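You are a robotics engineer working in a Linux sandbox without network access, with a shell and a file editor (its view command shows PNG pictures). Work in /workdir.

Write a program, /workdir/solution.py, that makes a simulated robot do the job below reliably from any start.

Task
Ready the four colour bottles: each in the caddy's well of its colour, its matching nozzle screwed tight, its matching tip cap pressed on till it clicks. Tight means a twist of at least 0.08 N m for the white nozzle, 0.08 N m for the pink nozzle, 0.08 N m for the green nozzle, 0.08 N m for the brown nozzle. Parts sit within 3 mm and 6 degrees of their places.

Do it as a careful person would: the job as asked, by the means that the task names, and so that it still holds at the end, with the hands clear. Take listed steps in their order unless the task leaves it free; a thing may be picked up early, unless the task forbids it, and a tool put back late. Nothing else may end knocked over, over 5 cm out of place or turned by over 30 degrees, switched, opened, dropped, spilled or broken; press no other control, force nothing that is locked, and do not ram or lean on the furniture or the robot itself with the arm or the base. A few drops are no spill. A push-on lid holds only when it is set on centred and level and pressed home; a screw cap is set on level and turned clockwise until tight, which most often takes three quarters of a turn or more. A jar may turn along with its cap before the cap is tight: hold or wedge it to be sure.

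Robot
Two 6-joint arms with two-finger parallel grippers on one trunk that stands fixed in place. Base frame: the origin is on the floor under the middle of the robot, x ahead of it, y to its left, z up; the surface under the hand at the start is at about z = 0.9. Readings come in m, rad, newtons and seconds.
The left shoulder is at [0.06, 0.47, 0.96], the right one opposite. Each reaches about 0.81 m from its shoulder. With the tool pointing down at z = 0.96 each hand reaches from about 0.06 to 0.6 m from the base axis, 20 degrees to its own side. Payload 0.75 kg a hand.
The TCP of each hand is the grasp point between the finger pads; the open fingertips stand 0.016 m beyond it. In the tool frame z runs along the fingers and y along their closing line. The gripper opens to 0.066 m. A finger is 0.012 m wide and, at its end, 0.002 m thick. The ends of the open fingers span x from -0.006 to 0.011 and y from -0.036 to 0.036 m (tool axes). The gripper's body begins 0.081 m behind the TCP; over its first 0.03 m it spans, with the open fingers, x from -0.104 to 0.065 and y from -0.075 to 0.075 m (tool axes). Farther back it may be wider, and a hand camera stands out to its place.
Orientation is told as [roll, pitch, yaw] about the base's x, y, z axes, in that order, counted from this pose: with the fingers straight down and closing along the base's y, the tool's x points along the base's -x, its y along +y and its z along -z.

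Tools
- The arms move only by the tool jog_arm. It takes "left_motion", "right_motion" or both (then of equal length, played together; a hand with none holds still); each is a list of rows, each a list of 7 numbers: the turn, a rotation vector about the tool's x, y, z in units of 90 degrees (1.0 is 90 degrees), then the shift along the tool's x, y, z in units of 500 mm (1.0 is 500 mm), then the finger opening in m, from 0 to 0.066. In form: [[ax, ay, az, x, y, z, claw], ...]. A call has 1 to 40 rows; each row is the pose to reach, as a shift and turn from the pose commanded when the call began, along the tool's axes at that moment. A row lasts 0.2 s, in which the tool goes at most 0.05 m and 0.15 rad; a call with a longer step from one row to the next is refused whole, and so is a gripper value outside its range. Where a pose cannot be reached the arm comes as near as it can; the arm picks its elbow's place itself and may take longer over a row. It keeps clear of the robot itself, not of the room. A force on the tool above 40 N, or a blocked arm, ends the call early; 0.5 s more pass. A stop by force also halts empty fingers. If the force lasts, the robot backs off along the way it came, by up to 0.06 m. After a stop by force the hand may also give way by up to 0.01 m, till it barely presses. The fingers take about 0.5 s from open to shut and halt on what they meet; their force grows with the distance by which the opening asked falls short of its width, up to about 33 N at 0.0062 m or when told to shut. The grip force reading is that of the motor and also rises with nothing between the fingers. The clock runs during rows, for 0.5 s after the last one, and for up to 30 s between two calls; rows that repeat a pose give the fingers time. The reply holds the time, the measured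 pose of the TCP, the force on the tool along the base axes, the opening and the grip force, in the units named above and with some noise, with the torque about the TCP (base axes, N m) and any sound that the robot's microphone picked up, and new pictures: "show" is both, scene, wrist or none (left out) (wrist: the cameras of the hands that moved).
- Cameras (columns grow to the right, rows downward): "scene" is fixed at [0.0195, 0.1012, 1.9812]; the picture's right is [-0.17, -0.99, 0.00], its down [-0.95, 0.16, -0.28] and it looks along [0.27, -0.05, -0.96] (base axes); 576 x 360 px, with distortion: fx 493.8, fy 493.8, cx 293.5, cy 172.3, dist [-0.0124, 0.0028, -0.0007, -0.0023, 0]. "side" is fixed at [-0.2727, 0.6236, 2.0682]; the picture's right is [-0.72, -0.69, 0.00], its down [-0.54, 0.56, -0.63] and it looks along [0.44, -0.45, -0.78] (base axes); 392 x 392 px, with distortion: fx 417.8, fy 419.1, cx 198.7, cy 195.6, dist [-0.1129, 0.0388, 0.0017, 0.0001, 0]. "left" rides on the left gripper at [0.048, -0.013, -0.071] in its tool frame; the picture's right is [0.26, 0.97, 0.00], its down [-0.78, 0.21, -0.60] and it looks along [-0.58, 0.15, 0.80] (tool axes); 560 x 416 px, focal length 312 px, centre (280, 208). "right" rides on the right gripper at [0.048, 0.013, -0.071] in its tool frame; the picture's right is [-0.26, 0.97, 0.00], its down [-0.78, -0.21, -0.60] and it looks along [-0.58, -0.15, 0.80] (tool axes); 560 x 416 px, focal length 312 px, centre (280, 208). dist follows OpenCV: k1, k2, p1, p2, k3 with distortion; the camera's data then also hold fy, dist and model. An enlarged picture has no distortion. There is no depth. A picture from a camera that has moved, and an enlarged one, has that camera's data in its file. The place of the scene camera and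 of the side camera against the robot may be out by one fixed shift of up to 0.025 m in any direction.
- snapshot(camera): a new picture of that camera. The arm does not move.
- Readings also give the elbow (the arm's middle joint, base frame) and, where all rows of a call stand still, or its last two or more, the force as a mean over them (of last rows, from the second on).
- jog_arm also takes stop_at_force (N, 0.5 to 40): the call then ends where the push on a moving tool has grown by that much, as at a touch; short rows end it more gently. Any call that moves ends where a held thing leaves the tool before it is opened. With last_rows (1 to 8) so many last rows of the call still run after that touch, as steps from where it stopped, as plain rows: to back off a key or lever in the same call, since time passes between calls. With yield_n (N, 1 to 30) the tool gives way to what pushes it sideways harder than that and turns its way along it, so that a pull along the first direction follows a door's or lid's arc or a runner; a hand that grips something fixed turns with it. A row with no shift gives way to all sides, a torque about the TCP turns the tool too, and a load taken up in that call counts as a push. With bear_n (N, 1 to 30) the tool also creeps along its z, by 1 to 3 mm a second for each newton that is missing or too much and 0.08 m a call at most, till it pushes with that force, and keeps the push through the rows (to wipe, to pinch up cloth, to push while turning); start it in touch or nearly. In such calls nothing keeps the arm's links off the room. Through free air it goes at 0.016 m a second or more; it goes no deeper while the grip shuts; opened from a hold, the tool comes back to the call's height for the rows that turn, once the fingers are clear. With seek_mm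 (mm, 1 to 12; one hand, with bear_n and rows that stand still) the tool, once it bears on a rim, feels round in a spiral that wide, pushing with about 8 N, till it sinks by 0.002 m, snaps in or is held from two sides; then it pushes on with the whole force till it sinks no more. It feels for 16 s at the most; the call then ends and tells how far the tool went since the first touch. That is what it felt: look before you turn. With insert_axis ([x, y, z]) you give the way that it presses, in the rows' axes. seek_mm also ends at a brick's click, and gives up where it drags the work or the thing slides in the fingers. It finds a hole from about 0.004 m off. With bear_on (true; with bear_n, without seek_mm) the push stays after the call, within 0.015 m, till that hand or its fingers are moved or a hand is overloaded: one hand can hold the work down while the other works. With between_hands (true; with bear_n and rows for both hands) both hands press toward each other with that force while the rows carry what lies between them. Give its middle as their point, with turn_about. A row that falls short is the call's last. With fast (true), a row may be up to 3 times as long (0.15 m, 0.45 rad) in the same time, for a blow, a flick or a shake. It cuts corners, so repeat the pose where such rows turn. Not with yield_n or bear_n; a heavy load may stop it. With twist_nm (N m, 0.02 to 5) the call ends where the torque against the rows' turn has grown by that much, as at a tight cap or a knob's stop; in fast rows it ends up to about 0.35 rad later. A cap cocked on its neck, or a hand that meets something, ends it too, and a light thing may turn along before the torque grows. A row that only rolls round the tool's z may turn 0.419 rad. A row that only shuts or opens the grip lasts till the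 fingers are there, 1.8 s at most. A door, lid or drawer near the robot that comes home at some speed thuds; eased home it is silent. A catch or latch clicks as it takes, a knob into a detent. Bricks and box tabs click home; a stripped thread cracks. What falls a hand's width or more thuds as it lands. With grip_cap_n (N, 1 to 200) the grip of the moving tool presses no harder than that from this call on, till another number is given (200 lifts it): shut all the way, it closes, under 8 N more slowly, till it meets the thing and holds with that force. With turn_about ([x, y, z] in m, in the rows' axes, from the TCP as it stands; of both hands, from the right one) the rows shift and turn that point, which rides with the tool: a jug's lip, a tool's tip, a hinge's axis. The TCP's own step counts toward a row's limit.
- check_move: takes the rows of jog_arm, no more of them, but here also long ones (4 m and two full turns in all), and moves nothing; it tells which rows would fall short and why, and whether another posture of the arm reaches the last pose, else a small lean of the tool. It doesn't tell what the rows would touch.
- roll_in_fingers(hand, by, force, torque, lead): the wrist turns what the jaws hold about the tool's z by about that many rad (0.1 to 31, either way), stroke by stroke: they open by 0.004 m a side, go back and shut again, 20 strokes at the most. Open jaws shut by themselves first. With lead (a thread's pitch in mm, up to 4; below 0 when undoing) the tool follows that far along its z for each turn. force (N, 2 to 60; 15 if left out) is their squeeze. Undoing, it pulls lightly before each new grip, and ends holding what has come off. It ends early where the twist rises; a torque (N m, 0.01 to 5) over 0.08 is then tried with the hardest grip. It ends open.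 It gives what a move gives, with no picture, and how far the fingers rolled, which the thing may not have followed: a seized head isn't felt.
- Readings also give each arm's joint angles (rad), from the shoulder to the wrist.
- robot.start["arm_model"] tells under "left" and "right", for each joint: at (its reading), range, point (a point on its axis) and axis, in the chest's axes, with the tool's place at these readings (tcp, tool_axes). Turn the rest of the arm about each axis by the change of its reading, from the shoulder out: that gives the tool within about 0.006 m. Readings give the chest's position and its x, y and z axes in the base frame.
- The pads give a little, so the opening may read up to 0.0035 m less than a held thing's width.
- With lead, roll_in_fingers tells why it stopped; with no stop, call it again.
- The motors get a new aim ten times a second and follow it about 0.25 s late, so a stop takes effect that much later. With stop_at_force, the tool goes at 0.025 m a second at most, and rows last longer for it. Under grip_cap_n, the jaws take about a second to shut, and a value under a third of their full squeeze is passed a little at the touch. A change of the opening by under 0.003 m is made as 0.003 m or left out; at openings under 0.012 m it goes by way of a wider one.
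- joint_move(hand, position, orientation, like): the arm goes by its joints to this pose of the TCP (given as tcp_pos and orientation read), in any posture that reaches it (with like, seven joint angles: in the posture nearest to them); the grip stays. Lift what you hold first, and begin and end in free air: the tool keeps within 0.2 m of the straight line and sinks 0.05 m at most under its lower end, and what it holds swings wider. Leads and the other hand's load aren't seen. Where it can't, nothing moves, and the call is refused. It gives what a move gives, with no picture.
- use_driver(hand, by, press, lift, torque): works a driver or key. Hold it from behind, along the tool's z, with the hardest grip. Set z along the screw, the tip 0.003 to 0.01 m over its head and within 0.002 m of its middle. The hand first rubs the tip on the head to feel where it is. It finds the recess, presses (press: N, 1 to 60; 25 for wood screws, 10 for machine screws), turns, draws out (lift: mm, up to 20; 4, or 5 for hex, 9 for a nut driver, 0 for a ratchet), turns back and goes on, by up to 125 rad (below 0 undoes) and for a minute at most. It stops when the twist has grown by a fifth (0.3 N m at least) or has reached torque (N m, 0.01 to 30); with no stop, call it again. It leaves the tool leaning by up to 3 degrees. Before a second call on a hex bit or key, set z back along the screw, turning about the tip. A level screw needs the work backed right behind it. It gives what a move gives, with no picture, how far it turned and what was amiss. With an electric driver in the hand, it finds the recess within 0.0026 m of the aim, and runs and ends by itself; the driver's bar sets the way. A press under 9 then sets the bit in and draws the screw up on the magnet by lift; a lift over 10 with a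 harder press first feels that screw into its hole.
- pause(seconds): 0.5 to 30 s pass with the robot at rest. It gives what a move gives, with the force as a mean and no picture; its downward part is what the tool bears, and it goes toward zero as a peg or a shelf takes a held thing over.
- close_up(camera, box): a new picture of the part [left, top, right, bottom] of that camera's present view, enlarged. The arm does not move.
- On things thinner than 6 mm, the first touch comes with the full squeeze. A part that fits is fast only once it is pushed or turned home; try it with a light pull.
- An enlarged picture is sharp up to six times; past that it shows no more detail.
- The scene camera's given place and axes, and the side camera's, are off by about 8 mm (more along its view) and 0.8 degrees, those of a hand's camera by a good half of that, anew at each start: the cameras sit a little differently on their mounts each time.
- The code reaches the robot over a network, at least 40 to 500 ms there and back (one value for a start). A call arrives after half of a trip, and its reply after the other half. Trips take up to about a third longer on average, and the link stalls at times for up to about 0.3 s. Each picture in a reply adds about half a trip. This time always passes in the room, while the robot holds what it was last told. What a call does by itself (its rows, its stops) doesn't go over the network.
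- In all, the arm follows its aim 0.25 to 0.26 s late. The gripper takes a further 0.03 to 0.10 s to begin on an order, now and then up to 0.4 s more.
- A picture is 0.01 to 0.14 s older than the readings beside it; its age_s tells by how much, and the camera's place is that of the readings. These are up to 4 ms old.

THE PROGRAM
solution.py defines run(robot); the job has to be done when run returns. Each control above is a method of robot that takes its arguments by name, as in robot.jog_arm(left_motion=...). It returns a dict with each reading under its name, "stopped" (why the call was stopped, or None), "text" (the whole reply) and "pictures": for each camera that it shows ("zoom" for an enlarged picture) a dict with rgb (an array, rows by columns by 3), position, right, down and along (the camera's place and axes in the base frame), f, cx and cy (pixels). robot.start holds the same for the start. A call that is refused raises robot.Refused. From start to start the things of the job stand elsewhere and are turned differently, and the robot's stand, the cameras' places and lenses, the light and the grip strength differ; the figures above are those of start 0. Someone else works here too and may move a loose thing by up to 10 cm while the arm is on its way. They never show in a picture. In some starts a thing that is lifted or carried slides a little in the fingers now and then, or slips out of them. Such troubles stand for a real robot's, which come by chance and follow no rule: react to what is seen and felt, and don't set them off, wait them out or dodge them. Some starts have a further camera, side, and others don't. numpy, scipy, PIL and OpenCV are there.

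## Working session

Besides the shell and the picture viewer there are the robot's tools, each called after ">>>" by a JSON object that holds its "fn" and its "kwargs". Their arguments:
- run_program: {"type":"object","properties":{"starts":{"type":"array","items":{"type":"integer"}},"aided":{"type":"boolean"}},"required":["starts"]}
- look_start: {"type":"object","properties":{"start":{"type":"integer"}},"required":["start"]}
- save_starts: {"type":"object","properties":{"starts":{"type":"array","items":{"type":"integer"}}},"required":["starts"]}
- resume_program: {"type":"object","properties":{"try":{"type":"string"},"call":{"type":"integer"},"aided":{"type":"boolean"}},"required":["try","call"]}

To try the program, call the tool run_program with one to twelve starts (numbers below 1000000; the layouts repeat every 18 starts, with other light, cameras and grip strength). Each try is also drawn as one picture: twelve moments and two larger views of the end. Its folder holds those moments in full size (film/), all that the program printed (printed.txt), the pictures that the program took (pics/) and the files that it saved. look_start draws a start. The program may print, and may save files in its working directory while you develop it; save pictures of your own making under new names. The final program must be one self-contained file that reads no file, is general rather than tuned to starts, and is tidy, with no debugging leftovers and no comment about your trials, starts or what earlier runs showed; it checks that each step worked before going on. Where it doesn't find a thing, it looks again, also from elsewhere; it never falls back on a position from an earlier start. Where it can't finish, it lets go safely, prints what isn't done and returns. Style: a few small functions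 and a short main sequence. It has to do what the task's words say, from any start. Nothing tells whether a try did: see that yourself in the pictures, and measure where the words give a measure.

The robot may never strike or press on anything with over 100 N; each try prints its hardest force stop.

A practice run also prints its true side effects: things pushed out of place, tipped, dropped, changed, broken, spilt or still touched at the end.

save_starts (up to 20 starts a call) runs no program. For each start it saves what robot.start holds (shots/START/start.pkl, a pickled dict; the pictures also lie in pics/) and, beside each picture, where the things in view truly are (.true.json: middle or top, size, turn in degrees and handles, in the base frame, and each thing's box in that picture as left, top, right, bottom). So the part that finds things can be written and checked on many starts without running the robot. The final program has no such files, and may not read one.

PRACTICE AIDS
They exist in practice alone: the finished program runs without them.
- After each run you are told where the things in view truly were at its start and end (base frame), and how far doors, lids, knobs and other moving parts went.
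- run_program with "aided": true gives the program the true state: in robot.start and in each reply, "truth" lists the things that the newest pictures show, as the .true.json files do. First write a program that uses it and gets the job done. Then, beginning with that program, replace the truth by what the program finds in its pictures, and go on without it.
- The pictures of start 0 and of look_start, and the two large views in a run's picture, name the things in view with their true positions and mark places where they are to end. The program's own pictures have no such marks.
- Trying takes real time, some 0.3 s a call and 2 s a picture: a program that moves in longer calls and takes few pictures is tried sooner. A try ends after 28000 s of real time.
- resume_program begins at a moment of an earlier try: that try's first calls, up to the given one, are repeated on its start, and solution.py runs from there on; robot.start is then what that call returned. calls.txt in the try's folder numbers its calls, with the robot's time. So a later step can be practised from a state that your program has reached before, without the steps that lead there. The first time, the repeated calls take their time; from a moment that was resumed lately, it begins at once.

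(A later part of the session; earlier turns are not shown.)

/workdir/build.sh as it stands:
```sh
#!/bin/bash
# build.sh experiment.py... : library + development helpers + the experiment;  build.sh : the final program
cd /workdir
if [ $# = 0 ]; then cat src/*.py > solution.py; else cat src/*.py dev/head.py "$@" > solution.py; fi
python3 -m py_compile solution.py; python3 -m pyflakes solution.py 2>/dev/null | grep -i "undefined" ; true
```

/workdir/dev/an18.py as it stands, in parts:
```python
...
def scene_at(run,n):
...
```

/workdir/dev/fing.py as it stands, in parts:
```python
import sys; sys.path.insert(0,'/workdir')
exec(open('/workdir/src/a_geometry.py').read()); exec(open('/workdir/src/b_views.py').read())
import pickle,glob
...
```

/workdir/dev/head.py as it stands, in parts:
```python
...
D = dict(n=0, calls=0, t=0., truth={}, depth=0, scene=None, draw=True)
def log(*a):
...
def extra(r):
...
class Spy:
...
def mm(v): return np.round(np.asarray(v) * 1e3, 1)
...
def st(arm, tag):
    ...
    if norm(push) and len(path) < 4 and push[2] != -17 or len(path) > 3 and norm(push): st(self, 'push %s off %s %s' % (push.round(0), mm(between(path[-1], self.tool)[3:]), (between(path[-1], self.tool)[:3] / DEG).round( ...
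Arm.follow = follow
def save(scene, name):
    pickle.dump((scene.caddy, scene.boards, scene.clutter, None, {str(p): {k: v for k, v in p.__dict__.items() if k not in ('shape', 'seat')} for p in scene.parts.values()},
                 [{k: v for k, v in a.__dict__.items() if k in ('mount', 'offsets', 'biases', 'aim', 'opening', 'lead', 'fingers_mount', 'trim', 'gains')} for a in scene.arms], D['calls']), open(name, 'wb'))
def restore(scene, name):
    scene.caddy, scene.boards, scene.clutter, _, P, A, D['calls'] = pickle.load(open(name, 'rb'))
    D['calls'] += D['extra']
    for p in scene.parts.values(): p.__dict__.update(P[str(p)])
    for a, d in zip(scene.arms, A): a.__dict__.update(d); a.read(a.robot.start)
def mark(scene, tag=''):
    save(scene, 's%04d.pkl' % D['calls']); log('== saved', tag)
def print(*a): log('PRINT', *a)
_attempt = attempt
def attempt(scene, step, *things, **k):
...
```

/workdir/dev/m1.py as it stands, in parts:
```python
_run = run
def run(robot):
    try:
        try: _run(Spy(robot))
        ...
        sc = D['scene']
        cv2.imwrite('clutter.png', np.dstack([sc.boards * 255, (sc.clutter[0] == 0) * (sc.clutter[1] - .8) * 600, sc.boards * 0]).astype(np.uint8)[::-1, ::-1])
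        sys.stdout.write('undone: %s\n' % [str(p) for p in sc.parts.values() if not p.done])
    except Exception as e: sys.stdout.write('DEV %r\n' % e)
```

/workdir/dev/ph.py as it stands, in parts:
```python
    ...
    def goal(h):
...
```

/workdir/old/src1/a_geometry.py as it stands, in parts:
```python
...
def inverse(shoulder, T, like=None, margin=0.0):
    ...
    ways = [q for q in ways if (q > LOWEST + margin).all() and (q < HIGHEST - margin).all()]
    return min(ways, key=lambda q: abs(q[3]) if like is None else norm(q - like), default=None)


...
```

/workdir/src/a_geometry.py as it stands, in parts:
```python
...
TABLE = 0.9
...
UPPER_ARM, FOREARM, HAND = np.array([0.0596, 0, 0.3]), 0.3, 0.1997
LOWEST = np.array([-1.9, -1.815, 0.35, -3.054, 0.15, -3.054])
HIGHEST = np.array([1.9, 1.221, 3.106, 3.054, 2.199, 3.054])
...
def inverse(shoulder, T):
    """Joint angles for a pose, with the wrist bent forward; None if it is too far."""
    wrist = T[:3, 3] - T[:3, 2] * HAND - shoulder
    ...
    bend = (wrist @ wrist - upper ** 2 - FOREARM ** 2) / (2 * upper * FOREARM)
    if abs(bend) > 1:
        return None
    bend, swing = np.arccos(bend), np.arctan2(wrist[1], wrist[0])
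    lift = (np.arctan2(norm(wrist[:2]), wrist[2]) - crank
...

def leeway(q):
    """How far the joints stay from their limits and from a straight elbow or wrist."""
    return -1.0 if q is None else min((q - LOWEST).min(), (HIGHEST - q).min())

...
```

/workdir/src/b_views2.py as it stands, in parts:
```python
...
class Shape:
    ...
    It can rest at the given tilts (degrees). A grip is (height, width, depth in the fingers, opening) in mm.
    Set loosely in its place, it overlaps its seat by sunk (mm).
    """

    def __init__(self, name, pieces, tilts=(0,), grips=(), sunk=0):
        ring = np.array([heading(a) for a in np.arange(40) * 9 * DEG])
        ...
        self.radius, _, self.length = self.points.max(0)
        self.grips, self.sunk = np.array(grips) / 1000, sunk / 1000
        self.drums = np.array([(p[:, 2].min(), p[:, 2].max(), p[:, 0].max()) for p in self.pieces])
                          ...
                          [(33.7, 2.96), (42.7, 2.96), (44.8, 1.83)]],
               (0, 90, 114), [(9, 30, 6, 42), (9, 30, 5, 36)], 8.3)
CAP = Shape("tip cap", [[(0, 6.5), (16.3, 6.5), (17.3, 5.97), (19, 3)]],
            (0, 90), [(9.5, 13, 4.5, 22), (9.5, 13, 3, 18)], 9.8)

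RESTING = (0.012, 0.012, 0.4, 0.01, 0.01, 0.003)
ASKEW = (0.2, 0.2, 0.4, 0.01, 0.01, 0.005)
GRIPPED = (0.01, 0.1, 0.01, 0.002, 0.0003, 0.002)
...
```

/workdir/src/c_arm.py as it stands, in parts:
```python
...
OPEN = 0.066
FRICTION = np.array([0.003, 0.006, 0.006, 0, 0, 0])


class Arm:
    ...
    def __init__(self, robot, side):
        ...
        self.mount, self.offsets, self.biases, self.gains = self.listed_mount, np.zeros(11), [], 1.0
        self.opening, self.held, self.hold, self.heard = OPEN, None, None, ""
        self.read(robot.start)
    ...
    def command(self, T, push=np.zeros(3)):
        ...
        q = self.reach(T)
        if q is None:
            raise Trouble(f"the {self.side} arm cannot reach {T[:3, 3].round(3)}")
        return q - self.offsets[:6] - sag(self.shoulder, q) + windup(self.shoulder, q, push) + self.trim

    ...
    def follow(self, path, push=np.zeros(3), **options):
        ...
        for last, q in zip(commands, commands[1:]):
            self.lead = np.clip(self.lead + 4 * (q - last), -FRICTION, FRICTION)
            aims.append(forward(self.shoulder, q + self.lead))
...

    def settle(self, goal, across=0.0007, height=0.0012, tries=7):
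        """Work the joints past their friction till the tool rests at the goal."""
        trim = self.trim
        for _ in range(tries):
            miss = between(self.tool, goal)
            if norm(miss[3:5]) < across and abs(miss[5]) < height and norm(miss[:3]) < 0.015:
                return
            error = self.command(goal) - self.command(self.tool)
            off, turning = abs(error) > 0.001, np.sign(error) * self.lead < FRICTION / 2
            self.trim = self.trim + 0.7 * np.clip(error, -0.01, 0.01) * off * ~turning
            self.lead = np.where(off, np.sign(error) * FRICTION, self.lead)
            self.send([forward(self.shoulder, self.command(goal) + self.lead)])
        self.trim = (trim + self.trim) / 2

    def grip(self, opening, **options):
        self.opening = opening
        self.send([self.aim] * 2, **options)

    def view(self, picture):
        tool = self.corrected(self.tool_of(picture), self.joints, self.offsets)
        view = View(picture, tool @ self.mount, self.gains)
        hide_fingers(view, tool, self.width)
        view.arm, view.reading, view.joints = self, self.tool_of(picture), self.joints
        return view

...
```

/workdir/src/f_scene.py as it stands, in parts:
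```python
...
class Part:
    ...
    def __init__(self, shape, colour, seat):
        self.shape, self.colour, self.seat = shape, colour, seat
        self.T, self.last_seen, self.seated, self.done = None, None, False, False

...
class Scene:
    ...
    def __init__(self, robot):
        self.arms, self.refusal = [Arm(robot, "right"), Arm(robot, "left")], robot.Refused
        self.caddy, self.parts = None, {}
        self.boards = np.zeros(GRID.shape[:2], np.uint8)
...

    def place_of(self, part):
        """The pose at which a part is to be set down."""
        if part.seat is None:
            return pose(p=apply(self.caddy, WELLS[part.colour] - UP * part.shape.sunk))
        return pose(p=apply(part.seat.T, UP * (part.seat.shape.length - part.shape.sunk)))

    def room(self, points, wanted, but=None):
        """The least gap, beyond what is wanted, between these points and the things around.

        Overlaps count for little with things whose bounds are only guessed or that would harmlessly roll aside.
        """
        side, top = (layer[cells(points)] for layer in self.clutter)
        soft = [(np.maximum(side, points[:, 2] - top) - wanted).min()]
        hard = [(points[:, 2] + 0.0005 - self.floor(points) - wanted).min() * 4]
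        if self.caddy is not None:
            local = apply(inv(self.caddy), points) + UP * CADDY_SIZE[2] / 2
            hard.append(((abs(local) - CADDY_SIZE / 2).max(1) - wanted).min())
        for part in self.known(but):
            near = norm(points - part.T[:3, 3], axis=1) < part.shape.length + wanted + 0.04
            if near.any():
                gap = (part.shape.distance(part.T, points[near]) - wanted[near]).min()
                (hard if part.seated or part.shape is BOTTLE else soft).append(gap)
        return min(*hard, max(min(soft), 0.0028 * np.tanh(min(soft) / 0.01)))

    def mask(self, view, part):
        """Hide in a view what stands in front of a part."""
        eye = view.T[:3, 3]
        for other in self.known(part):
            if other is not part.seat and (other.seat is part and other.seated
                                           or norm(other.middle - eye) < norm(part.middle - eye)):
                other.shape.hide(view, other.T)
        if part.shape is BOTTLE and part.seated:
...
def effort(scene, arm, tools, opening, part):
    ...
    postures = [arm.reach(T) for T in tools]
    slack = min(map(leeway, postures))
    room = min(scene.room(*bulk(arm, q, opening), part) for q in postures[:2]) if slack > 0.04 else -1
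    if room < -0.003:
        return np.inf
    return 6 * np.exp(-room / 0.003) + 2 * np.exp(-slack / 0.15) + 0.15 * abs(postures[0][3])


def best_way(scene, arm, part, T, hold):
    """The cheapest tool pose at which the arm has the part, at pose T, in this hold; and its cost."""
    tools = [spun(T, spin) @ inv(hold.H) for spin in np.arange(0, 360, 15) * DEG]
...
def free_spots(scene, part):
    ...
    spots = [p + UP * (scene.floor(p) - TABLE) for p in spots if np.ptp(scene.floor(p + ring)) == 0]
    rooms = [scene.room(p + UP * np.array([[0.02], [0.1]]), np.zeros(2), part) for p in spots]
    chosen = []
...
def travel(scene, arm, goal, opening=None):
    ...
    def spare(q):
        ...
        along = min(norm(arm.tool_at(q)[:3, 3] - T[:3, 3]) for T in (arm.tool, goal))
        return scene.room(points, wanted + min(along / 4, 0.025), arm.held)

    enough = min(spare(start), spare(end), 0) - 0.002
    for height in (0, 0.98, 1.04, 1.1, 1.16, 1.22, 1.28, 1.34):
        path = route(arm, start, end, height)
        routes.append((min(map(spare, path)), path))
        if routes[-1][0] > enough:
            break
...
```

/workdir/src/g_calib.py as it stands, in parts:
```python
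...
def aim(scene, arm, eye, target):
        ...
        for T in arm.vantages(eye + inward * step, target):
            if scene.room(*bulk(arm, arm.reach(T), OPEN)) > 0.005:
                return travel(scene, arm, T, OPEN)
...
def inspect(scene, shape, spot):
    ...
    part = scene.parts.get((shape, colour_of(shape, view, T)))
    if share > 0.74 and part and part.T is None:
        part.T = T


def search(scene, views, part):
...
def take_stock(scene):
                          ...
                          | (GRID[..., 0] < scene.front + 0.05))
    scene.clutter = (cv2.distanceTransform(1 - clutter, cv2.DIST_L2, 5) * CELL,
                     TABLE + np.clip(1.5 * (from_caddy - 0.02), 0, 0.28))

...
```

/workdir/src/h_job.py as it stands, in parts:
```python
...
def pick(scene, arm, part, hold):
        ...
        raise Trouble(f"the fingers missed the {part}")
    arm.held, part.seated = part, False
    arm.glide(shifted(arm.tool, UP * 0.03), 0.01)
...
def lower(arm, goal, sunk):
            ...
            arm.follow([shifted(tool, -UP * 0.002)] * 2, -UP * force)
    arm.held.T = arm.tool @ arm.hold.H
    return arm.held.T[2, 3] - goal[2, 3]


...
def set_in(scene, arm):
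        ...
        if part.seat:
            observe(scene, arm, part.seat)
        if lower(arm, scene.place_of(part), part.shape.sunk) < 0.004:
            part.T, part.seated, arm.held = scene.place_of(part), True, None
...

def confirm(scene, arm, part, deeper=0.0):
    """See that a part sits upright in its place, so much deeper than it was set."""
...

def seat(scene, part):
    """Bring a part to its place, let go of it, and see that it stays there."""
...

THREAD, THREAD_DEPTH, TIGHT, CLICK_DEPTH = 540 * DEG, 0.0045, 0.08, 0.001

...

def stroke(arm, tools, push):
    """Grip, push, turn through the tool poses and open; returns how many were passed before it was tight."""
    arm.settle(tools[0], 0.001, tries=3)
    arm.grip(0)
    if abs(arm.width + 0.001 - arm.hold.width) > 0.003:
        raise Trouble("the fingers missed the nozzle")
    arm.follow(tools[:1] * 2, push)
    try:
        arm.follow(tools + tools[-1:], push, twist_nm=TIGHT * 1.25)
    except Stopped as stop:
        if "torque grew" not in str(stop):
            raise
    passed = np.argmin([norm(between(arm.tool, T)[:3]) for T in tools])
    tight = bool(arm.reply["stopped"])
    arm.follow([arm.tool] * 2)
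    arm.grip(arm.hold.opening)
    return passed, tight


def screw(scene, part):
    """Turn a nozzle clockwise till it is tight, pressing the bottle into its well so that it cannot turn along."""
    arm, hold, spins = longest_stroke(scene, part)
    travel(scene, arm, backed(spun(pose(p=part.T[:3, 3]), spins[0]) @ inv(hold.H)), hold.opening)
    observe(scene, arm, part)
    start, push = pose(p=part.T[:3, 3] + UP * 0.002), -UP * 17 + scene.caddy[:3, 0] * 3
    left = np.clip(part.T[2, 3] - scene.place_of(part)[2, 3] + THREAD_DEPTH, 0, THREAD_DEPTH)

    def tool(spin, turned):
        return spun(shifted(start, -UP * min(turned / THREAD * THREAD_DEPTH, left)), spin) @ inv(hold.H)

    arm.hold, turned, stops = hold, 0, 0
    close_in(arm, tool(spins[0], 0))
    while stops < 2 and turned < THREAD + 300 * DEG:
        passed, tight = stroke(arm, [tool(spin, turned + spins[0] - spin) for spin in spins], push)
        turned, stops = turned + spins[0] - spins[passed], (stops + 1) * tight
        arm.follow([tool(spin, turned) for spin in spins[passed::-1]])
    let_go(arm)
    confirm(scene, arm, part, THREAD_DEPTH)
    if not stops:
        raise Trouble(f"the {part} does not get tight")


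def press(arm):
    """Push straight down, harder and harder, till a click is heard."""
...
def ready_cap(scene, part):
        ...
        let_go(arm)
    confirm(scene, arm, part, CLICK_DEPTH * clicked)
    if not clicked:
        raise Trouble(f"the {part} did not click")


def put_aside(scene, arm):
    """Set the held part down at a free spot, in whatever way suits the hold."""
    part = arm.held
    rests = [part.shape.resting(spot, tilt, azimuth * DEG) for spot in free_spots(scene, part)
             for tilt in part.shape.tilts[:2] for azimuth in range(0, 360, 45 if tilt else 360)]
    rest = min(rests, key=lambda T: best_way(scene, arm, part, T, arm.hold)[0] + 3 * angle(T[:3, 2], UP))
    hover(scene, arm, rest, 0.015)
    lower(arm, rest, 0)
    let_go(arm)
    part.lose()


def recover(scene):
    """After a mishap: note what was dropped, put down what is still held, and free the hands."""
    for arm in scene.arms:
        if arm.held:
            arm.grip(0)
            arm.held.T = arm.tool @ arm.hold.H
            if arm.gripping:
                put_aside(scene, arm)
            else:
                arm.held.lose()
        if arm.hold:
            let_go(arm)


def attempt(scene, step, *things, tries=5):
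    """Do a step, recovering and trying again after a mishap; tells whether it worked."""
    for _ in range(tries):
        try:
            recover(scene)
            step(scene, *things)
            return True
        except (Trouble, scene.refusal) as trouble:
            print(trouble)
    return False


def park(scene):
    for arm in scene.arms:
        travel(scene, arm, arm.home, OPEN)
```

View /workdir/v/a.jpg

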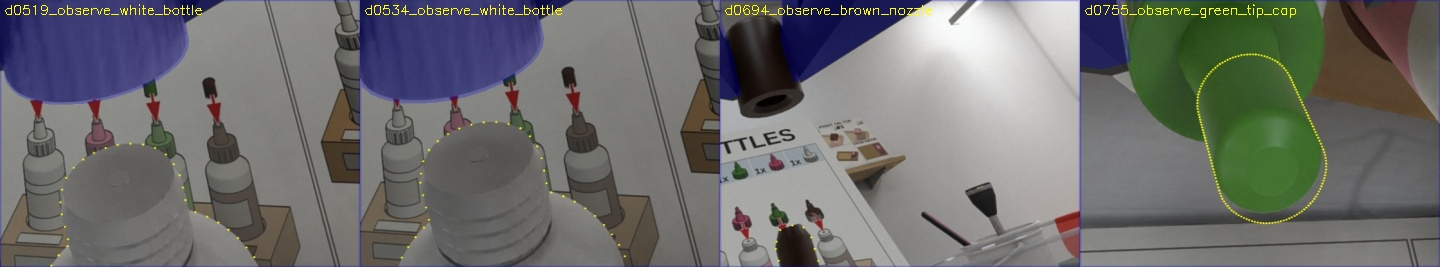

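```bash
cd /workdir && python3 - <<'E'
def sub(p,pairs):
    s=open(p).read()
    for a,b in pairs:
        if isinstance(a,tuple): a=s[s.index(a[0]):s.index(a[1])]
        assert a in s,(p,a); s=s.replace(a,b)
    open(p,'w').write(s)
sub('src/c_arm.py',[
(('    def settle(','    def grip('),'''    def settle(self, goal, across=0.0007, height=0.0012, tries=7):
        """Work the joints past their friction till the tool rests at the goal, learning the lead that each way takes."""
        for _ in range(tries):
            miss = between(self.tool, goal)
            if norm(miss[3:5]) < across and abs(miss[5]) < height and norm(miss[:3]) < 0.015:
                return
            error, side = self.command(goal) - self.command(self.tool), self.lead / self.friction
            off = abs(error) > 0.001
            learnt = 0.4 * np.clip(error, -0.01, 0.01) * off * (abs(side) > 0.7)
            self.trim = self.trim + learnt
            self.friction = np.clip(self.friction + np.sign(side) * learnt, 0.0005, 0.015)
            self.lead = np.where(off, np.sign(error), side) * self.friction
            self.send([forward(self.shoulder, self.command(goal) + self.lead)])

    def seek(self, radius):
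        """Press down and feel round in a spiral till the held thing sinks in."""
        try:
            self.send([self.aim] * 2, bear_n=8, seek_mm=radius * 1000, insert_axis=(-self.tool[2, :3]).tolist())
        except Stopped:
            if not self.gripping:
                raise
        self.relax()

'''),
("-FRICTION, FRICTION)","-self.friction, self.friction)"),
('''FRICTION = np.array([0.003, 0.006, 0.006, 0, 0, 0])
''','''FRICTION = np.array([0.003, 0.006, 0.006, 0.001, 0.001, 0.001])
'''),
('self.opening, self.held, self.hold, self.heard = OPEN, None, None, ""','self.friction, self.opening, self.held, self.hold, self.heard = FRICTION, OPEN, None, None, ""'),
])
sub('src/b_views2.py',[
("Set loosely in its place, it overlaps its seat by sunk (mm).","Set loosely in its place it overlaps its seat by sunk, and made fast it goes deeper by draw (mm)."),
("grips=(), sunk=0):","grips=(), sunk=0, draw=0):"),
("self.grips, self.sunk = np.array(grips) / 1000, sunk / 1000","self.grips, self.sunk, self.draw = np.array(grips) / 1000, sunk / 1000, draw / 1000"),
("(9, 30, 5, 36)], 8.3)","(9, 30, 5, 36)], 8.3, 4.5)"),
("(9.5, 13, 3, 18)], 9.8)","(9.5, 13, 3, 18)], 9.8, 1)"),
("ASKEW = (","SEATED = (0.012, 0.012, 0.4, 0.003, 0.003, 0.0002)\nASKEW = ("),
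])
sub('src/f_scene.py',[
(('    def place_of(','    def mask('),'''    def place_of(self, part):
        """The pose at which a part is to be set down."""
        if part.seat is None:
            return pose(p=apply(self.caddy, WELLS[part.colour] - UP * part.shape.sunk))
        top = apply(part.seat.T, UP * part.seat.shape.length)
        return pose(p=[*top[:2], self.final_height(part.seat) + part.seat.shape.length - part.shape.sunk])

    def final_height(self, part):
        return self.place_of(part)[2, 3] - part.shape.draw

    def gaps(self, points, wanted, but=None):
        """The least gaps, beyond what is wanted, from these points to the clutter, the table, the caddy and each part."""
        side, top = (layer[cells(points)] for layer in self.clutter)
        gaps = [(np.maximum(side, points[:, 2] - top) - wanted).min(),
                (points[:, 2] + 0.0005 - self.floor(points) - wanted).min() * 4, 1]
        if self.caddy is not None:
            local = apply(inv(self.caddy), points) + UP * CADDY_SIZE[2] / 2
            gaps[2] = ((abs(local) - CADDY_SIZE / 2).max(1) - wanted).min()
        for part in self.known(but):
            near = norm(points - part.T[:3, 3], axis=1) < part.shape.length + wanted + 0.04
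            gaps.append((part.shape.distance(part.T, points[near]) - wanted[near]).min() if near.any() else 1)
        return np.array(gaps)

    def crowding(self, gaps, but):
        """The cost of these gaps. Things whose bounds are only guessed or that would roll aside may be overlapped."""
        firm = np.array([False, True, True] + [part.seated or part.shape is BOTTLE for part in self.known(but)])
        if gaps[firm].min() < -0.003:
            return np.inf
        return 6 * np.exp(-max(gaps.min(), 0) / 0.003) + np.maximum(-gaps, 0) @ np.where(firm, 3000, 700)

'''),
(('    slack = min(map(leeway','def best_way'),'''    slack = min(map(leeway, postures))
    if slack < 0.04:
        return np.inf
    gaps = np.min([scene.gaps(*bulk(arm, q, opening), part) for q in postures[:2]], 0)
    bumps = sum(norm(between(tools[0], bump) * [1, 1, 1, 7, 7, 7]) < 0.6 for bump in scene.bumps)
    return scene.crowding(gaps, part) + 2 * np.exp(-slack / 0.15) + 0.15 * abs(postures[0][3]) + 15 * bumps


'''),
("self.caddy, self.parts = None, {}","self.caddy, self.parts, self.bumps = None, {}, []"),
("np.zeros(2), part) for p in spots]","np.zeros(2), part).min() for p in spots]"),
("rooms = [scene.room(","rooms = [scene.gaps("),
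("return scene.room(points, wanted + min(along","return scene.gaps(points, wanted + min(along"),
("enough = min(spare(start), spare(end), 0) - 0.002","enough = np.minimum(spare(start), spare(end)).clip(None, 0) - 0.002"),
("routes.append((min(map(spare, path)), path))\n        if routes[-1][0] > enough:","routes.append((min((spare(q) - enough).min() for q in path), path))\n        if routes[-1][0] > 0:"),
])
sub('src/g_calib.py',[
("if scene.room(*bulk(arm, arm.reach(T), OPEN)) > 0.005:","if scene.gaps(*bulk(arm, arm.reach(T), OPEN)).min() > 0.005:"),
('''    scene.clutter = (cv2.distanceTransform(1 - clutter, cv2.DIST_L2, 5) * CELL,
                     TABLE + np.clip(1.5 * (from_caddy - 0.02), 0, 0.28))''','''    outside, inside = (cv2.distanceTransform(mask, cv2.DIST_L2, 5) * CELL for mask in (1 - clutter, clutter))
    scene.clutter = outside - inside, TABLE + np.clip(1.5 * (from_caddy - 0.02), 0, 0.28)'''),
])
sub('src/h_job.py',[
('''    arm.held.T = arm.tool @ arm.hold.H
    return arm.held.T[2, 3] - goal[2, 3]
''','''    if sunk and arm.tool[2, 3] > tool[2, 3] + 0.003:
        arm.seek(0.004)
    arm.held.T = arm.tool @ arm.hold.H
    return arm.held.T[2, 3] - goal[2, 3]
'''),
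('''            observe(scene, arm, part.seat)
''','''            part.seat.T[2, 3] = scene.final_height(part.seat)
            observe(scene, arm, part.seat, SEATED)
'''),
(('def confirm(','def seat('),'''def confirm(scene, arm, part):
    """See that a part that has been let go sits upright in its place."""
    place, slack = scene.place_of(part), RESTING if part.shape is CAP else ASKEW
    for second in (False, True):
        part.T = place
        seen = observe(scene, look_at(scene, part.shape, part.middle) if second else arm, part, slack)
        off = part.middle - part.shape.middle(place)
        if seen and norm(off[:2]) < 0.005 and off[2] < 0.004 and angle(part.T[:3, 2], UP) < 9 * DEG:
            return
    part.seated = False
    if not seen:
        part.lose()
    raise Trouble(f"the {part} does not sit in its place")


'''),
("THREAD, THREAD_DEPTH, TIGHT, CLICK_DEPTH = 540 * DEG, 0.0045, 0.08, 0.001","THREAD, TIGHT = 540 * DEG, 0.08"),
(('def stroke(','def press('),'''def stroke(arm, tools, push):
    """Grip, push, turn through the tool poses and open; returns the last one reached and whether the twist rose."""
    arm.settle(tools[0], 0.001, tries=3)
    arm.grip(0)
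    if abs(arm.width + 0.001 - arm.hold.width) > 0.003:
        raise Trouble("the fingers missed the nozzle")
    arm.follow(tools[:1] * 2, push)
    try:
        arm.follow(tools + tools[-1:], push, twist_nm=TIGHT * 1.25)
    except Stopped as stop:
        if "torque grew" not in str(stop):
            raise
    reached, tight = np.argmin([norm(between(arm.tool, T)[:3]) for T in tools]), bool(arm.reply["stopped"])
    arm.follow([arm.tool] * 2)
    arm.grip(arm.hold.opening)
    return reached, tight


def screw(scene, part):
    """Turn a nozzle clockwise till it is tight, pressing the bottle into its well so that it cannot turn along."""
    arm, hold, spins = longest_stroke(scene, part)
    push = -UP * 17 + scene.caddy[:3, 0] * 3

    def tool(spin, turned):
        height = scene.place_of(part)[2, 3] + 0.002 - NOZZLE.draw * min(turned / THREAD, 1)
        return spun(pose(p=[*part.T[:2, 3], height]), spin) @ inv(hold.H)

    travel(scene, arm, backed(tool(spins[0], part.turned)), hold.opening)
    observe(scene, arm, part)
    arm.hold, limit, stops = hold, part.turned + THREAD + 300 * DEG, 0
    close_in(arm, tool(spins[0], part.turned))
    while stops < 2 and part.turned < limit:
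        reached, tight = stroke(arm, [tool(spin, part.turned + spins[0] - spin) for spin in spins], push)
        part.turned, stops = part.turned + spins[0] - spins[reached], (stops + 1) * tight
        arm.follow([tool(spin, part.turned) for spin in spins[reached::-1]])
    let_go(arm)
    part.T[2, 3] = scene.final_height(part)
    drawn = observe(scene, arm, part) and part.T[2, 3] < scene.final_height(part) + NOZZLE.draw / 2
    if not (stops and (drawn or part.turned > 0.8 * THREAD)):
        confirm(scene, arm, part)
        raise Trouble(f"the {part} is not tight yet")


'''),
("arm.held, part.seated = part, False","arm.held, part.seated, part.turned = part, False, 0"),
('''    confirm(scene, arm, part, CLICK_DEPTH * clicked)
    if not clicked:
        raise''','''    if not clicked:
        confirm(scene, arm, part)
        raise'''),
(('def put_aside(','def park('),'''def put_aside(scene, arm):
    """Lower the held part onto a free spot, in whatever way suits the hold."""
    part = arm.held
    rests = [part.shape.resting(spot, tilt, azimuth * DEG) for spot in free_spots(scene, part)
             for tilt in part.shape.tilts[:2] for azimuth in range(0, 360, 45 if tilt else 360)]
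    rest = min(rests, key=lambda T: best_way(scene, arm, part, T, arm.hold)[0] + 3 * angle(T[:3, 2], UP))
    hover(scene, arm, rest, 0.015)
    lower(arm, rest, 0)


def recover(scene):
    """After a mishap: note what was dropped, put down what is still held, and free the hands."""
    for arm in scene.arms:
        if arm.held:
            try:
                arm.grip(0)
                if arm.gripping:
                    put_aside(scene, arm)
            except Trouble as trouble:
                print(trouble)
            arm.held.T = arm.tool @ arm.hold.H
            arm.held.lose()
        if arm.hold:
            let_go(arm)


def attempt(scene, step, *things, tries=5):
    """Do a step, recovering and trying again after a mishap; tells whether it worked."""
    for _ in range(tries):
        try:
            recover(scene)
            step(scene, *things)
            return True
        except (Trouble, scene.refusal) as trouble:
            print(trouble)
            if "force" in str(trouble):
                scene.bumps += [arm.tool for arm in scene.arms]
    return False


'''),
])
sub('src/f_scene.py',[("self.T, self.last_seen, self.seated, self.done = None, None, False, False","self.T, self.last_seen, self.seated, self.turned, self.done = None, None, False, 0, False")])
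sub('dev/head.py',[("'fingers_mount', 'trim',","'fingers_mount', 'friction', 'trim',"),
("Arm.follow = follow","""Arm.follow = follow
_settle, _send, _seek = Arm.settle, Arm.send, Arm.seek
def settle(self, goal, *a, **k):
    D['trail'] = [mm(between(goal, self.tool)[3:])]; D['goal'] = goal
    try: _settle(self, goal, *a, **k)
    finally: trail, D['goal'] = D['trail'], None
    with open('settle.txt', 'a') as f: builtins.print(D['calls'], self.side, *['%.1f,%.1f,%.1f' % tuple(t) for t in trail], '| fr', mm(self.friction), 'trim', mm(self.trim), file=f)
def send(self, aims, **o):
    _send(self, aims, **o)
    if D.get('goal') is not None: D['trail'].append(mm(between(D['goal'], self.tool)[3:]))
def seek(self, r):
    st(self, 'seek from'); _seek(self, r); st(self, 'seek to'); log('!! seek', extra(self.reply)[:300])
Arm.settle, Arm.send, Arm.seek = settle, send, seek""")])
sub('dev/m1.py',[("sc.clutter[0] == 0","sc.clutter[0] <= 0")])
E
grep -n "\.room(" src/*.py; grep -n "saved" runs/035_start8/log.txt | cut -c1-70 | tail -8
cat > dev/x5.py <<'E'
def run(robot):
  try:
    scene = Scene(Spy(robot)); restore(scene, '/workdir/runs/035_start8/s0504.pkl')
    clutter = (scene.clutter[0] == 0).astype(np.uint8)
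    scene.clutter = scene.clutter[0] - cv2.distanceTransform(clutter, cv2.DIST_L2, 5) * CELL, scene.clutter[1]
    _lower = globals()['lower']; offs = [(.002, .002, 0), (-.002, .0015, 0), (0, -.003, 0), (.0015, 0, 0)]
    def lower(arm, goal, sunk): return _lower(arm, shifted(goal, offs.pop(0)) if sunk and offs else goal, sunk)
    globals()['lower'] = lower
    attempt(scene, ready_nozzle, scene.parts[NOZZLE, 'white'])
    for c in COLOURS[::-1]: attempt(scene, ready_cap, scene.parts[CAP, c])
    attempt(scene, park)
  except Exception: log(traceback.format_exc())
E
ls runs/035_start8/s0*.pkl | xargs -n1 basename | tr '\n' ' '
```

```text
107: 405   740  == saved ready_nozzle green nozzle True
134: 499   908  == saved ready_nozzle pink nozzle True
183: 674  1185  == saved ready_nozzle white nozzle True
199: 708  1240  == saved ready_cap brown tip cap True
255: 787  1383  == saved ready_cap green tip cap False
270: 797  1401  == saved ready_cap pink tip cap False
285: 807  1418  == saved ready_cap white tip cap False
289: 813  1428  == saved park  True
s0047.pkl s0110.pkl s0135.pkl s0162.pkl s0204.pkl s0235.pkl s0316.pkl s0405.pkl s0499.pkl s0674.pkl s0708.pkl s0787.pkl s0797.pkl s0807.pkl s0813.pkl 
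```

```bash
cd /workdir && sed -i 's/s0504/s0499/' dev/x5.py && ./build.sh dev/x5.py && python3 - <<'E'
import sys; sys.path.insert(0,'/workdir/dev')
from an18 import *
sc=scene_at('035_start8',708); cl=(sc.clutter[0]==0).astype(np.uint8); sc.clutter=sc.clutter[0]-cv2.distanceTransform(cl,cv2.DIST_L2,5)*CELL,sc.clutter[1]
p=sc.parts[CAP,'green']; arm,h,rest=plan(sc,p); c,G=best_way(sc,arm,p,p.T,h); print(c,h.lean/DEG,rest,sc.gaps(*bulk(arm,arm.reach(G),h.opening),p), sc.place_of(p)[:3,3])
print(longest_stroke(sc,sc.parts[NOZZLE,'white'])[2]/DEG)
E
```

```text
32.24618409889707 90.0 None [-0.0336 -0.0009  0.2605  1.      1.      1.      1.      1.      1.      1.      1.      1.      1.      1.    ] [ 0.4349 -0.0882  1.0532]
[-355.5 -363.4 -371.3 -379.2 -387.1 -395.  -402.9 -410.8 -418.7 -426.6 -434.5 -442.4 -450.3 -458.2]
```

>>> {"fn": "resume_program", "kwargs": {"try": "035_start8", "call": 499, "aided": true}}

```text
start 8: the program ran to its end; ended at 908 s after 2 calls; force stops 0; side effects: none; picture: runs/036_start8/film.png
truly, at the start (base frame, m): colour caddy middle [0.434, -0.048, 0.921], turned -101.0 degrees; white squeeze bottle middle [0.448, 0.207, 0.967], turned 46.0 degrees; pink squeeze bottle middle [0.36, 0.19, 0.967], turned -92.0 degrees; green squeeze bottle middle [0.36, 0.28, 0.967], turned -84.0 degrees; brown squeeze bottle middle [0.45, 0.28, 0.967], turned -76.0 degrees; white nozzle middle [0.445, -0.36, 0.93], turned -90.0 degrees; pink nozzle middle [0.292, -0.353, 0.911], turned -180.0 degrees; green nozzle middle [0.509, -0.444, 0.915], turned -114.0 degrees; brown nozzle middle [0.437, -0.31, 0.93], turned -90.0 degrees; white tip cap middle [0.399, -0.368, 0.914], turned -153.0 degrees; pink tip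 cap middle [0.297, -0.428, 0.906], turned -138.0 degrees; green tip cap middle [0.514, -0.55, 0.906], turned 72.0 degrees; brown tip cap middle [0.359, -0.378, 0.914], turned -136.0 degrees; nozzle board middle [0.405, -0.335, 0.907], turned -90.0 degrees; digital scale tare button middle [0.594, 0.43, 0.919], slid to -0.0 (shut 0.0, open 0.002); bottle board middle [0.405, 0.235, 0.904], turned -90.0 degrees
truly, at the end (base frame, m): colour caddy middle [0.434, -0.048, 0.921], turned -101.0 degrees; white squeeze bottle middle [0.461, 0.051, 0.971], turned 30.0 degrees; pink squeeze bottle middle [0.446, -0.016, 0.971], turned -63.0 degrees; green squeeze bottle middle [0.434, -0.082, 0.971], turned -77.0 degrees; brown squeeze bottle middle [0.422, -0.15, 0.971], turned -82.0 degrees; white nozzle middle [0.445, -0.36, 0.93], turned -90.0 degrees; pink nozzle middle [0.446, -0.016, 1.041], turned -26.0 degrees; green nozzle middle [0.434, -0.082, 1.041], turned 0.0 degrees; brown nozzle middle [0.422, -0.15, 1.041], turned 77.0 degrees; white tip cap middle [0.399, -0.369, 0.914], turned -64.0 degrees; pink tip cap middle [0.297, -0.428, 0.906], turned -138.0 degrees; green tip cap middle [0.514, -0.55, 0.906], turned 72.0 degrees; brown tip cap middle [0.36, -0.379, 0.914], turned -49.0 degrees; colour bottle leaflet middle [0.631, -0.067, 1.033], turned -88.0 degrees; bottle board middle [0.405, 0.235, 0.904], turned -90.0 degrees; nozzle board middle [0.405, -0.335, 0.907], turned -90.0 degrees
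truly, parts that move: digital scale tare button slides from 0 (shut) to 2 (open) mm: -0 at the start, -0 to -0 on the way, -0 at the end
```

```bash
cd /workdir && tail -15 runs/036_start8/log.txt | cut -c1-200
```

```text
 501   908  plan white tip cap right lean 90 roll 0 None
 501   908  PRINT the right arm cannot reach [ 0.46  -0.048  1.084]
 501   908  plan white tip cap right lean 90 roll 0 None
 501   908  PRINT the right arm cannot reach [ 0.46  -0.048  1.084]
 501   908  plan white tip cap right lean 90 roll 0 None
 501   908  PRINT the right arm cannot reach [ 0.46  -0.048  1.084]
 501   908  plan white tip cap right lean 90 roll 0 None
 501   908  PRINT the right arm cannot reach [ 0.46  -0.048  1.084]
 501   908  == saved ready_cap white tip cap False
 501   908  PRINT the right arm cannot reach [ 0.46  -0.048  1.084]
 501   908  PRINT the right arm cannot reach [ 0.46  -0.048  1.084]
 501   908  PRINT the right arm cannot reach [ 0.46  -0.048  1.084]
 501   908  PRINT the right arm cannot reach [ 0.46  -0.048  1.084]
 501   908  PRINT the right arm cannot reach [ 0.46  -0.048  1.084]
 501   908  == saved park  False
```

```bash
cd /workdir && python3 - <<'E'
def sub(p,pairs):
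    s=open(p).read()
    for a,b in pairs:
        if isinstance(a,tuple): a=s[s.index(a[0]):s.index(a[1])]
        assert a in s,(p,a); s=s.replace(a,b)
    open(p,'w').write(s)
sub('src/a_geometry.py',[
('with the wrist bent forward; None if it is too far."""','with the wrist bent forward; the arm is stretched out if the pose is too far."""'),
('''    if abs(bend) > 1:
        return None
    bend, swing = np.arccos(bend),''','''    bend, swing = np.arccos(np.clip(bend, -1, 1)),'''),
("return -1.0 if q is None else min(","return min("),
("-1.815, 0.35,","-1.815, 0.5,")])
sub('src/c_arm.py',[('''        if q is None:
            raise Trouble(f"the {self.side} arm cannot reach {T[:3, 3].round(3)}")
''','')])
E
cat > dev/sub.py <<'E'
def sub(p,pairs):
    p='/workdir/'+p; s=open(p).read()
    for a,b in pairs:
        if isinstance(a,tuple): a=s[s.index(a[0]):s.index(a[1])]
        assert a in s,(p,a); s=s.replace(a,b)
    open(p,'w').write(s)
E
python3 - <<'E'
import sys; sys.path.insert(0,'/workdir/dev')
from an18 import *
sc=scene_at('035_start8',708); cl=(sc.clutter[0]==0).astype(np.uint8); sc.clutter=sc.clutter[0]-cv2.distanceTransform(cl,cv2.DIST_L2,5)*CELL,sc.clutter[1]
p=sc.parts[CAP,'green']; print(p.T[:3,2]); arm=sc.arms[0]; pts=[]
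for h in holds(CAP)[:18]:
    c,G=best_way(sc,arm,p,p.T,h)
    if G is not None and c<np.inf:
        P,w=bulk(arm,arm.reach(G),h.opening); true=(np.maximum(norm(P[:,:2]-[.603,-.588],axis=1)-.03,P[:,2]-1.05)).min()
        print(round(h.lean/DEG),round(c,1),sc.gaps(P,w,p)[:2],'true gap %.3f'%true,G[:3,2],'place',best_way(sc,arm,p,sc.place_of(p),h)[0])
L=pickle.load(open('layouts.pkl','rb'))
for n,t in L[8].items():
    if 'cap' not in n and 'nozzle' not in n and 'squeeze' not in n: print(n,t['centre'],t['size'])
E
```

```text
[-0.3276 -0.9447  0.0167]
90 32.2 [-0.0336 -0.0009] true gap -0.010 [-0.0069 -0.0153 -0.9999] place 1.7665237770359137
90 32.5 [-0.034  -0.0009] true gap -0.011 [-0.0069 -0.0153 -0.9999] place 1.766721770078555
colour caddy [0.434, -0.048, 0.921] [0.288, 0.09, 0.042]Traceback (most recent call last):
  File "<stdin>", line 12, in <module>
KeyError: 'size'
```

```bash
cd /workdir && python3 - <<'E'
import sys; sys.path.insert(0,'/workdir/dev')
from sub import sub
sub('src/g_calib.py',[('''    if share > 0.74 and part and part.T is None:
        part.T = T
''','''    if share > 0.74 and part and part.T is None:
        ray, sunk = shape.middle(T) - view.T[:3, 3], scene.floor(shape.middle(T)) - shape.foot(T)
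        part.T = shifted(T, ray / ray[2] * sunk) if abs(sunk) < 0.005 else T
''')])
from an18 import *
sc=scene_at('035_start8',708); cl=(sc.clutter[0]==0).astype(np.uint8); sc.clutter=sc.clutter[0]-cv2.distanceTransform(cl,cv2.DIST_L2,5)*CELL,sc.clutter[1]
p=sc.parts[CAP,'green']; p.T[2,3]+=.9-CAP.foot(p.T); arm=sc.arms[0]; pts=[]
for h in holds(CAP):
    c,G=best_way(sc,arm,p,p.T,h)
    if G is not None and c<np.inf:
        P,w=bulk(arm,arm.reach(G),h.opening); true=(np.maximum(norm(P[:,:2]-[.603,-.588],axis=1)-.03,P[:,2]-1.05)).min()
        print(round(h.lean/DEG),round(c,1),sc.gaps(P,w,p)[:2],'true gap %.3f'%true,G[:3,2].round(2),'place %.1f'%best_way(sc,arm,p,sc.place_of(p),h)[0])
r=plan(sc,p); print(r[1].lean/DEG,r[2])
E
(python3 dev/an16.py 0 1 2 3 4 5 6 7 8 > v/p1.txt 2>&1 &  python3 dev/an16.py 9 10 11 12 13 14 15 16 17 > v/p2.txt 2>&1; wait); cat v/p1.txt v/p2.txt
```

```text
45 13.6 [-0.0107  0.002 ] true gap 0.016 [ 0.23  0.66 -0.72] place 1.8
60 21.7 [-0.0222  0.0033] true gap 0.002 [ 0.16  0.46 -0.87] place 1.8
60 25.9 [-0.0282  0.0033] true gap -0.004 [ 0.16  0.46 -0.87] place 1.8
75 29.8 [-0.034   0.0063] true gap -0.011 [ 0.08  0.23 -0.97] place 1.6
75 30.1 [-0.0344  0.0063] true gap -0.011 [ 0.08  0.23 -0.97] place 1.6
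90 18.5 [-0.0059 -0.0028] true gap 0.015 [ 0.24 -0.1  -0.97] place 1.8
90 21.3 [-0.0099 -0.0028] true gap 0.015 [ 0.24 -0.1  -0.97] place 1.8
105 30.0 [-0.0342  0.0059] true gap -0.011 [-0.09 -0.26 -0.96] place inf
105 28.9 [-0.0326  0.0059] true gap -0.011 [-0.09 -0.26 -0.96] place inf
120 22.8 [-0.0238  0.003 ] true gap -0.002 [-0.17 -0.49 -0.86] place inf
120 18.9 [-0.0183  0.003 ] true gap 0.003 [-0.17 -0.49 -0.86] place inf
45 13.6 [-0.0107  0.0063] true gap 0.017 [ 0.23  0.66 -0.72] place 1.3
60 14.4 [-0.0019 -0.0023] true gap 0.022 [ 0.37  0.39 -0.85] place 1.4
60 15.8 [-0.0039 -0.0023] true gap 0.019 [ 0.37  0.39 -0.85] place 1.4
75 10.2 [-0.0059  0.0012] true gap 0.016 [ 0.31  0.15 -0.94] place 1.5
75 13.0 [-0.0099  0.0012] true gap 0.016 [ 0.31  0.15 -0.94] place 1.6
90 10.1 [-0.0059  0.0051] true gap 0.015 [ 0.24 -0.1  -0.97] place 2.2
90 12.9 [-0.0099  0.0051] true gap 0.015 [ 0.24 -0.1  -0.97] place 2.4
105 10.2 [-0.0059  0.0006] true gap 0.017 [ 0.14 -0.34 -0.93] place inf
105 10.2 [-0.0059  0.0006] true gap 0.016 [ 0.14 -0.34 -0.93] place inf
120 14.6 [-0.0007 -0.0027] true gap 0.020 [ 0.04 -0.56 -0.83] place inf
120 14.2 [ 0.0021 -0.0027] true gap 0.023 [ 0.04 -0.56 -0.83] place inf
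45.0 None
0 bb:l45(0,0) gb:l45(0,0) pb:l30(0,0) wb:l15(0,0) bn:r0(0,1) gn:r45(0,1) pn:r60(0,1) wn:r45(1,5) bt:r15(0,2) gt:r90(0,2) pt:r90(0,2) wt:r90(0,2) 26
1 bb:l45(0,0) gb:l30(0,0) pb:l30(0,0) wb:l15(0,0) bn:r15(0,0) gn:l45(1,1) pn:r90(2,2) wn:r45(1,2) bt:r90(0,2) gt:r90(0,2) pt:l75(1,2) wt:r90(0,2) 26
2 bb:l0(0,0) gb:l0(0,0) pb:l15(0,0) wb:l30(0,0) bn:r0(0,0)>l45(1,1) gn:l75(1,1) pn:r75(1,1) wn:r15(0,0) bt:r90(0,2) gt:r90(0,2) pt:r90(0,2) wt:r90(0,2) 34
3 bb:l75(0,1) gb:l60(0,0) pb:l45(0,0) wb:l30(0,0) bn:r0(0,0) gn:r60(0,1) pn:r75(0,1) wn:r30(1,1) bt:r90(0,2) gt:r90(0,2) pt:r90(0,2) wt:r90(0,2) 19
4 bb:l30(0,0) gb:l15(0,0) pb:l0(0,0) wb:l0(0,0) bn:r30(1,0) gn:r45(0,1) pn:r45(1,3)>l45(1,1) wn:r0(0,0)>l45(1,1) bt:r90(0,2) gt:r90(0,2) pt:r90(0,3) wt:l45(0,2) 28
5 bb:l75(0,1) gb:l60(0,0) pb:l45(0,0) wb:l30(0,0) bn:r15(0,0) gn:r75(0,1) pn:r75(0,1) wn:r45(1,1) bt:r90(0,2) gt:r90(0,2) pt:l90(0,2) wt:r90(0,2) 17
6 bb:l60(0,1) gb:l60(0,0) pb:l45(0,0) wb:l30(0,0) bn:r15(0,1) gn:r60(1,1) pn:r45(0,1) wn:r45(3,2)>~r75(1,1) bt:r90(0,2) gt:r90(0,2) pt:r60(3,2) wt:r90(0,2) 22
7 bb:l15(0,0) gb:l15(0,0) pb:l30(0,0) wb:l45(0,0) bn:r45(1,0) gn:r30(1,0) pn:r45(0,1) wn:r0(0,0) bt:r75(2,2) gt:r90(0,2) pt:r90(0,2) wt:r0(0,2) 19
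8 bb:l60(0,0) gb:l45(0,0) pb:l45(0,0) wb:l30(0,0) bn:r0(0,1) gn:r45(0,1) pn:r60(0,1) wn:r45(1,5) bt:r90(0,2) gt:r90(0,2) pt:r90(0,2) wt:r90(0,2) 17
9 bb:l60(0,1) gb:l45(0,0) pb:l30(0,0) wb:l30(0,0) bn:r0(0,0) gn:r90(9,2) pn:r60(0,1) wn:r30(1,1) bt:r90(1,2) gt:r90(0,2) pt:r90(0,2) wt:r90(0,2) 47
10 bb:l60(0,0) gb:l45(0,0) pb:l30(0,0) wb:l30(0,0) bn:r0(0,1) gn:r60(0,1) pn:r45(0,1) wn:r60(1,1) bt:r90(0,2) gt:r90(2,2) pt:r90(0,2) wt:r90(0,2) 29
11 bb:l30(0,0) gb:l30(0,0) pb:l15(0,0) wb:l0(0,0) bn:r30(1,0) gn:r45(0,1) pn:r75(0,1) wn:r0(0,0)>l15(0,0) bt:r30(0,2) gt:r90(0,2) pt:l90(0,2) wt:l45(1,2) 28
12 bb:l60(0,0) gb:l45(0,0) pb:l45(0,0) wb:l30(0,0) bn:r30(1,0) gn:r75(0,1) pn:r60(0,1) wn:r15(0,0)>l30(1,0) bt:r90(0,2) gt:r90(0,2) pt:l90(1,2) wt:r15(0,0)>l30(0,2) 27
13 bb:l30(0,0) gb:l30(0,0) pb:l15(0,0) wb:l15(0,0) bn:r15(0,0) gn:r75(0,1) pn:r75(0,3) wn:FAIL bt:r90(0,2) gt:r90(0,2) pt:r75(1,2) wt:R60(1,4)>l45(5,2) 69
14 bb:l60(0,1) gb:l45(0,0) pb:l30(0,0) wb:l30(0,0) bn:r0(0,0) gn:r75(0,1) pn:r60(6,1) wn:r45(0,1) bt:r90(0,2) gt:r60(0,2) pt:r90(1,2) wt:r90(0,2) 22
15 bb:l30(0,0) gb:l15(0,0) pb:l0(0,0) wb:l0(0,0) bn:r30(1,1) gn:r75(0,1) pn:r90(0,2) wn:r0(0,0)>l30(1,0) bt:r90(0,2) gt:r90(0,2) pt:l90(0,2) wt:l45(4,2) 25
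16 bb:l45(0,0) gb:l30(0,0) pb:l30(0,0) wb:l15(0,0) bn:r0(0,0) gn:r45(0,1) pn:r75(0,1) wn:r45(1,3) bt:r15(0,2) gt:r75(1,2) pt:r90(0,2) wt:r45(0,2) 19
17 bb:l45(0,0) gb:l30(0,0) pb:l15(0,0) wb:l0(0,0) bn:r15(0,0) gn:l60(1,1) pn:r60(1,1) wn:r0(0,0)>l15(0,0) bt:r30(0,2) gt:r90(0,2) pt:r90(0,2) wt:r90(0,2) 28
```

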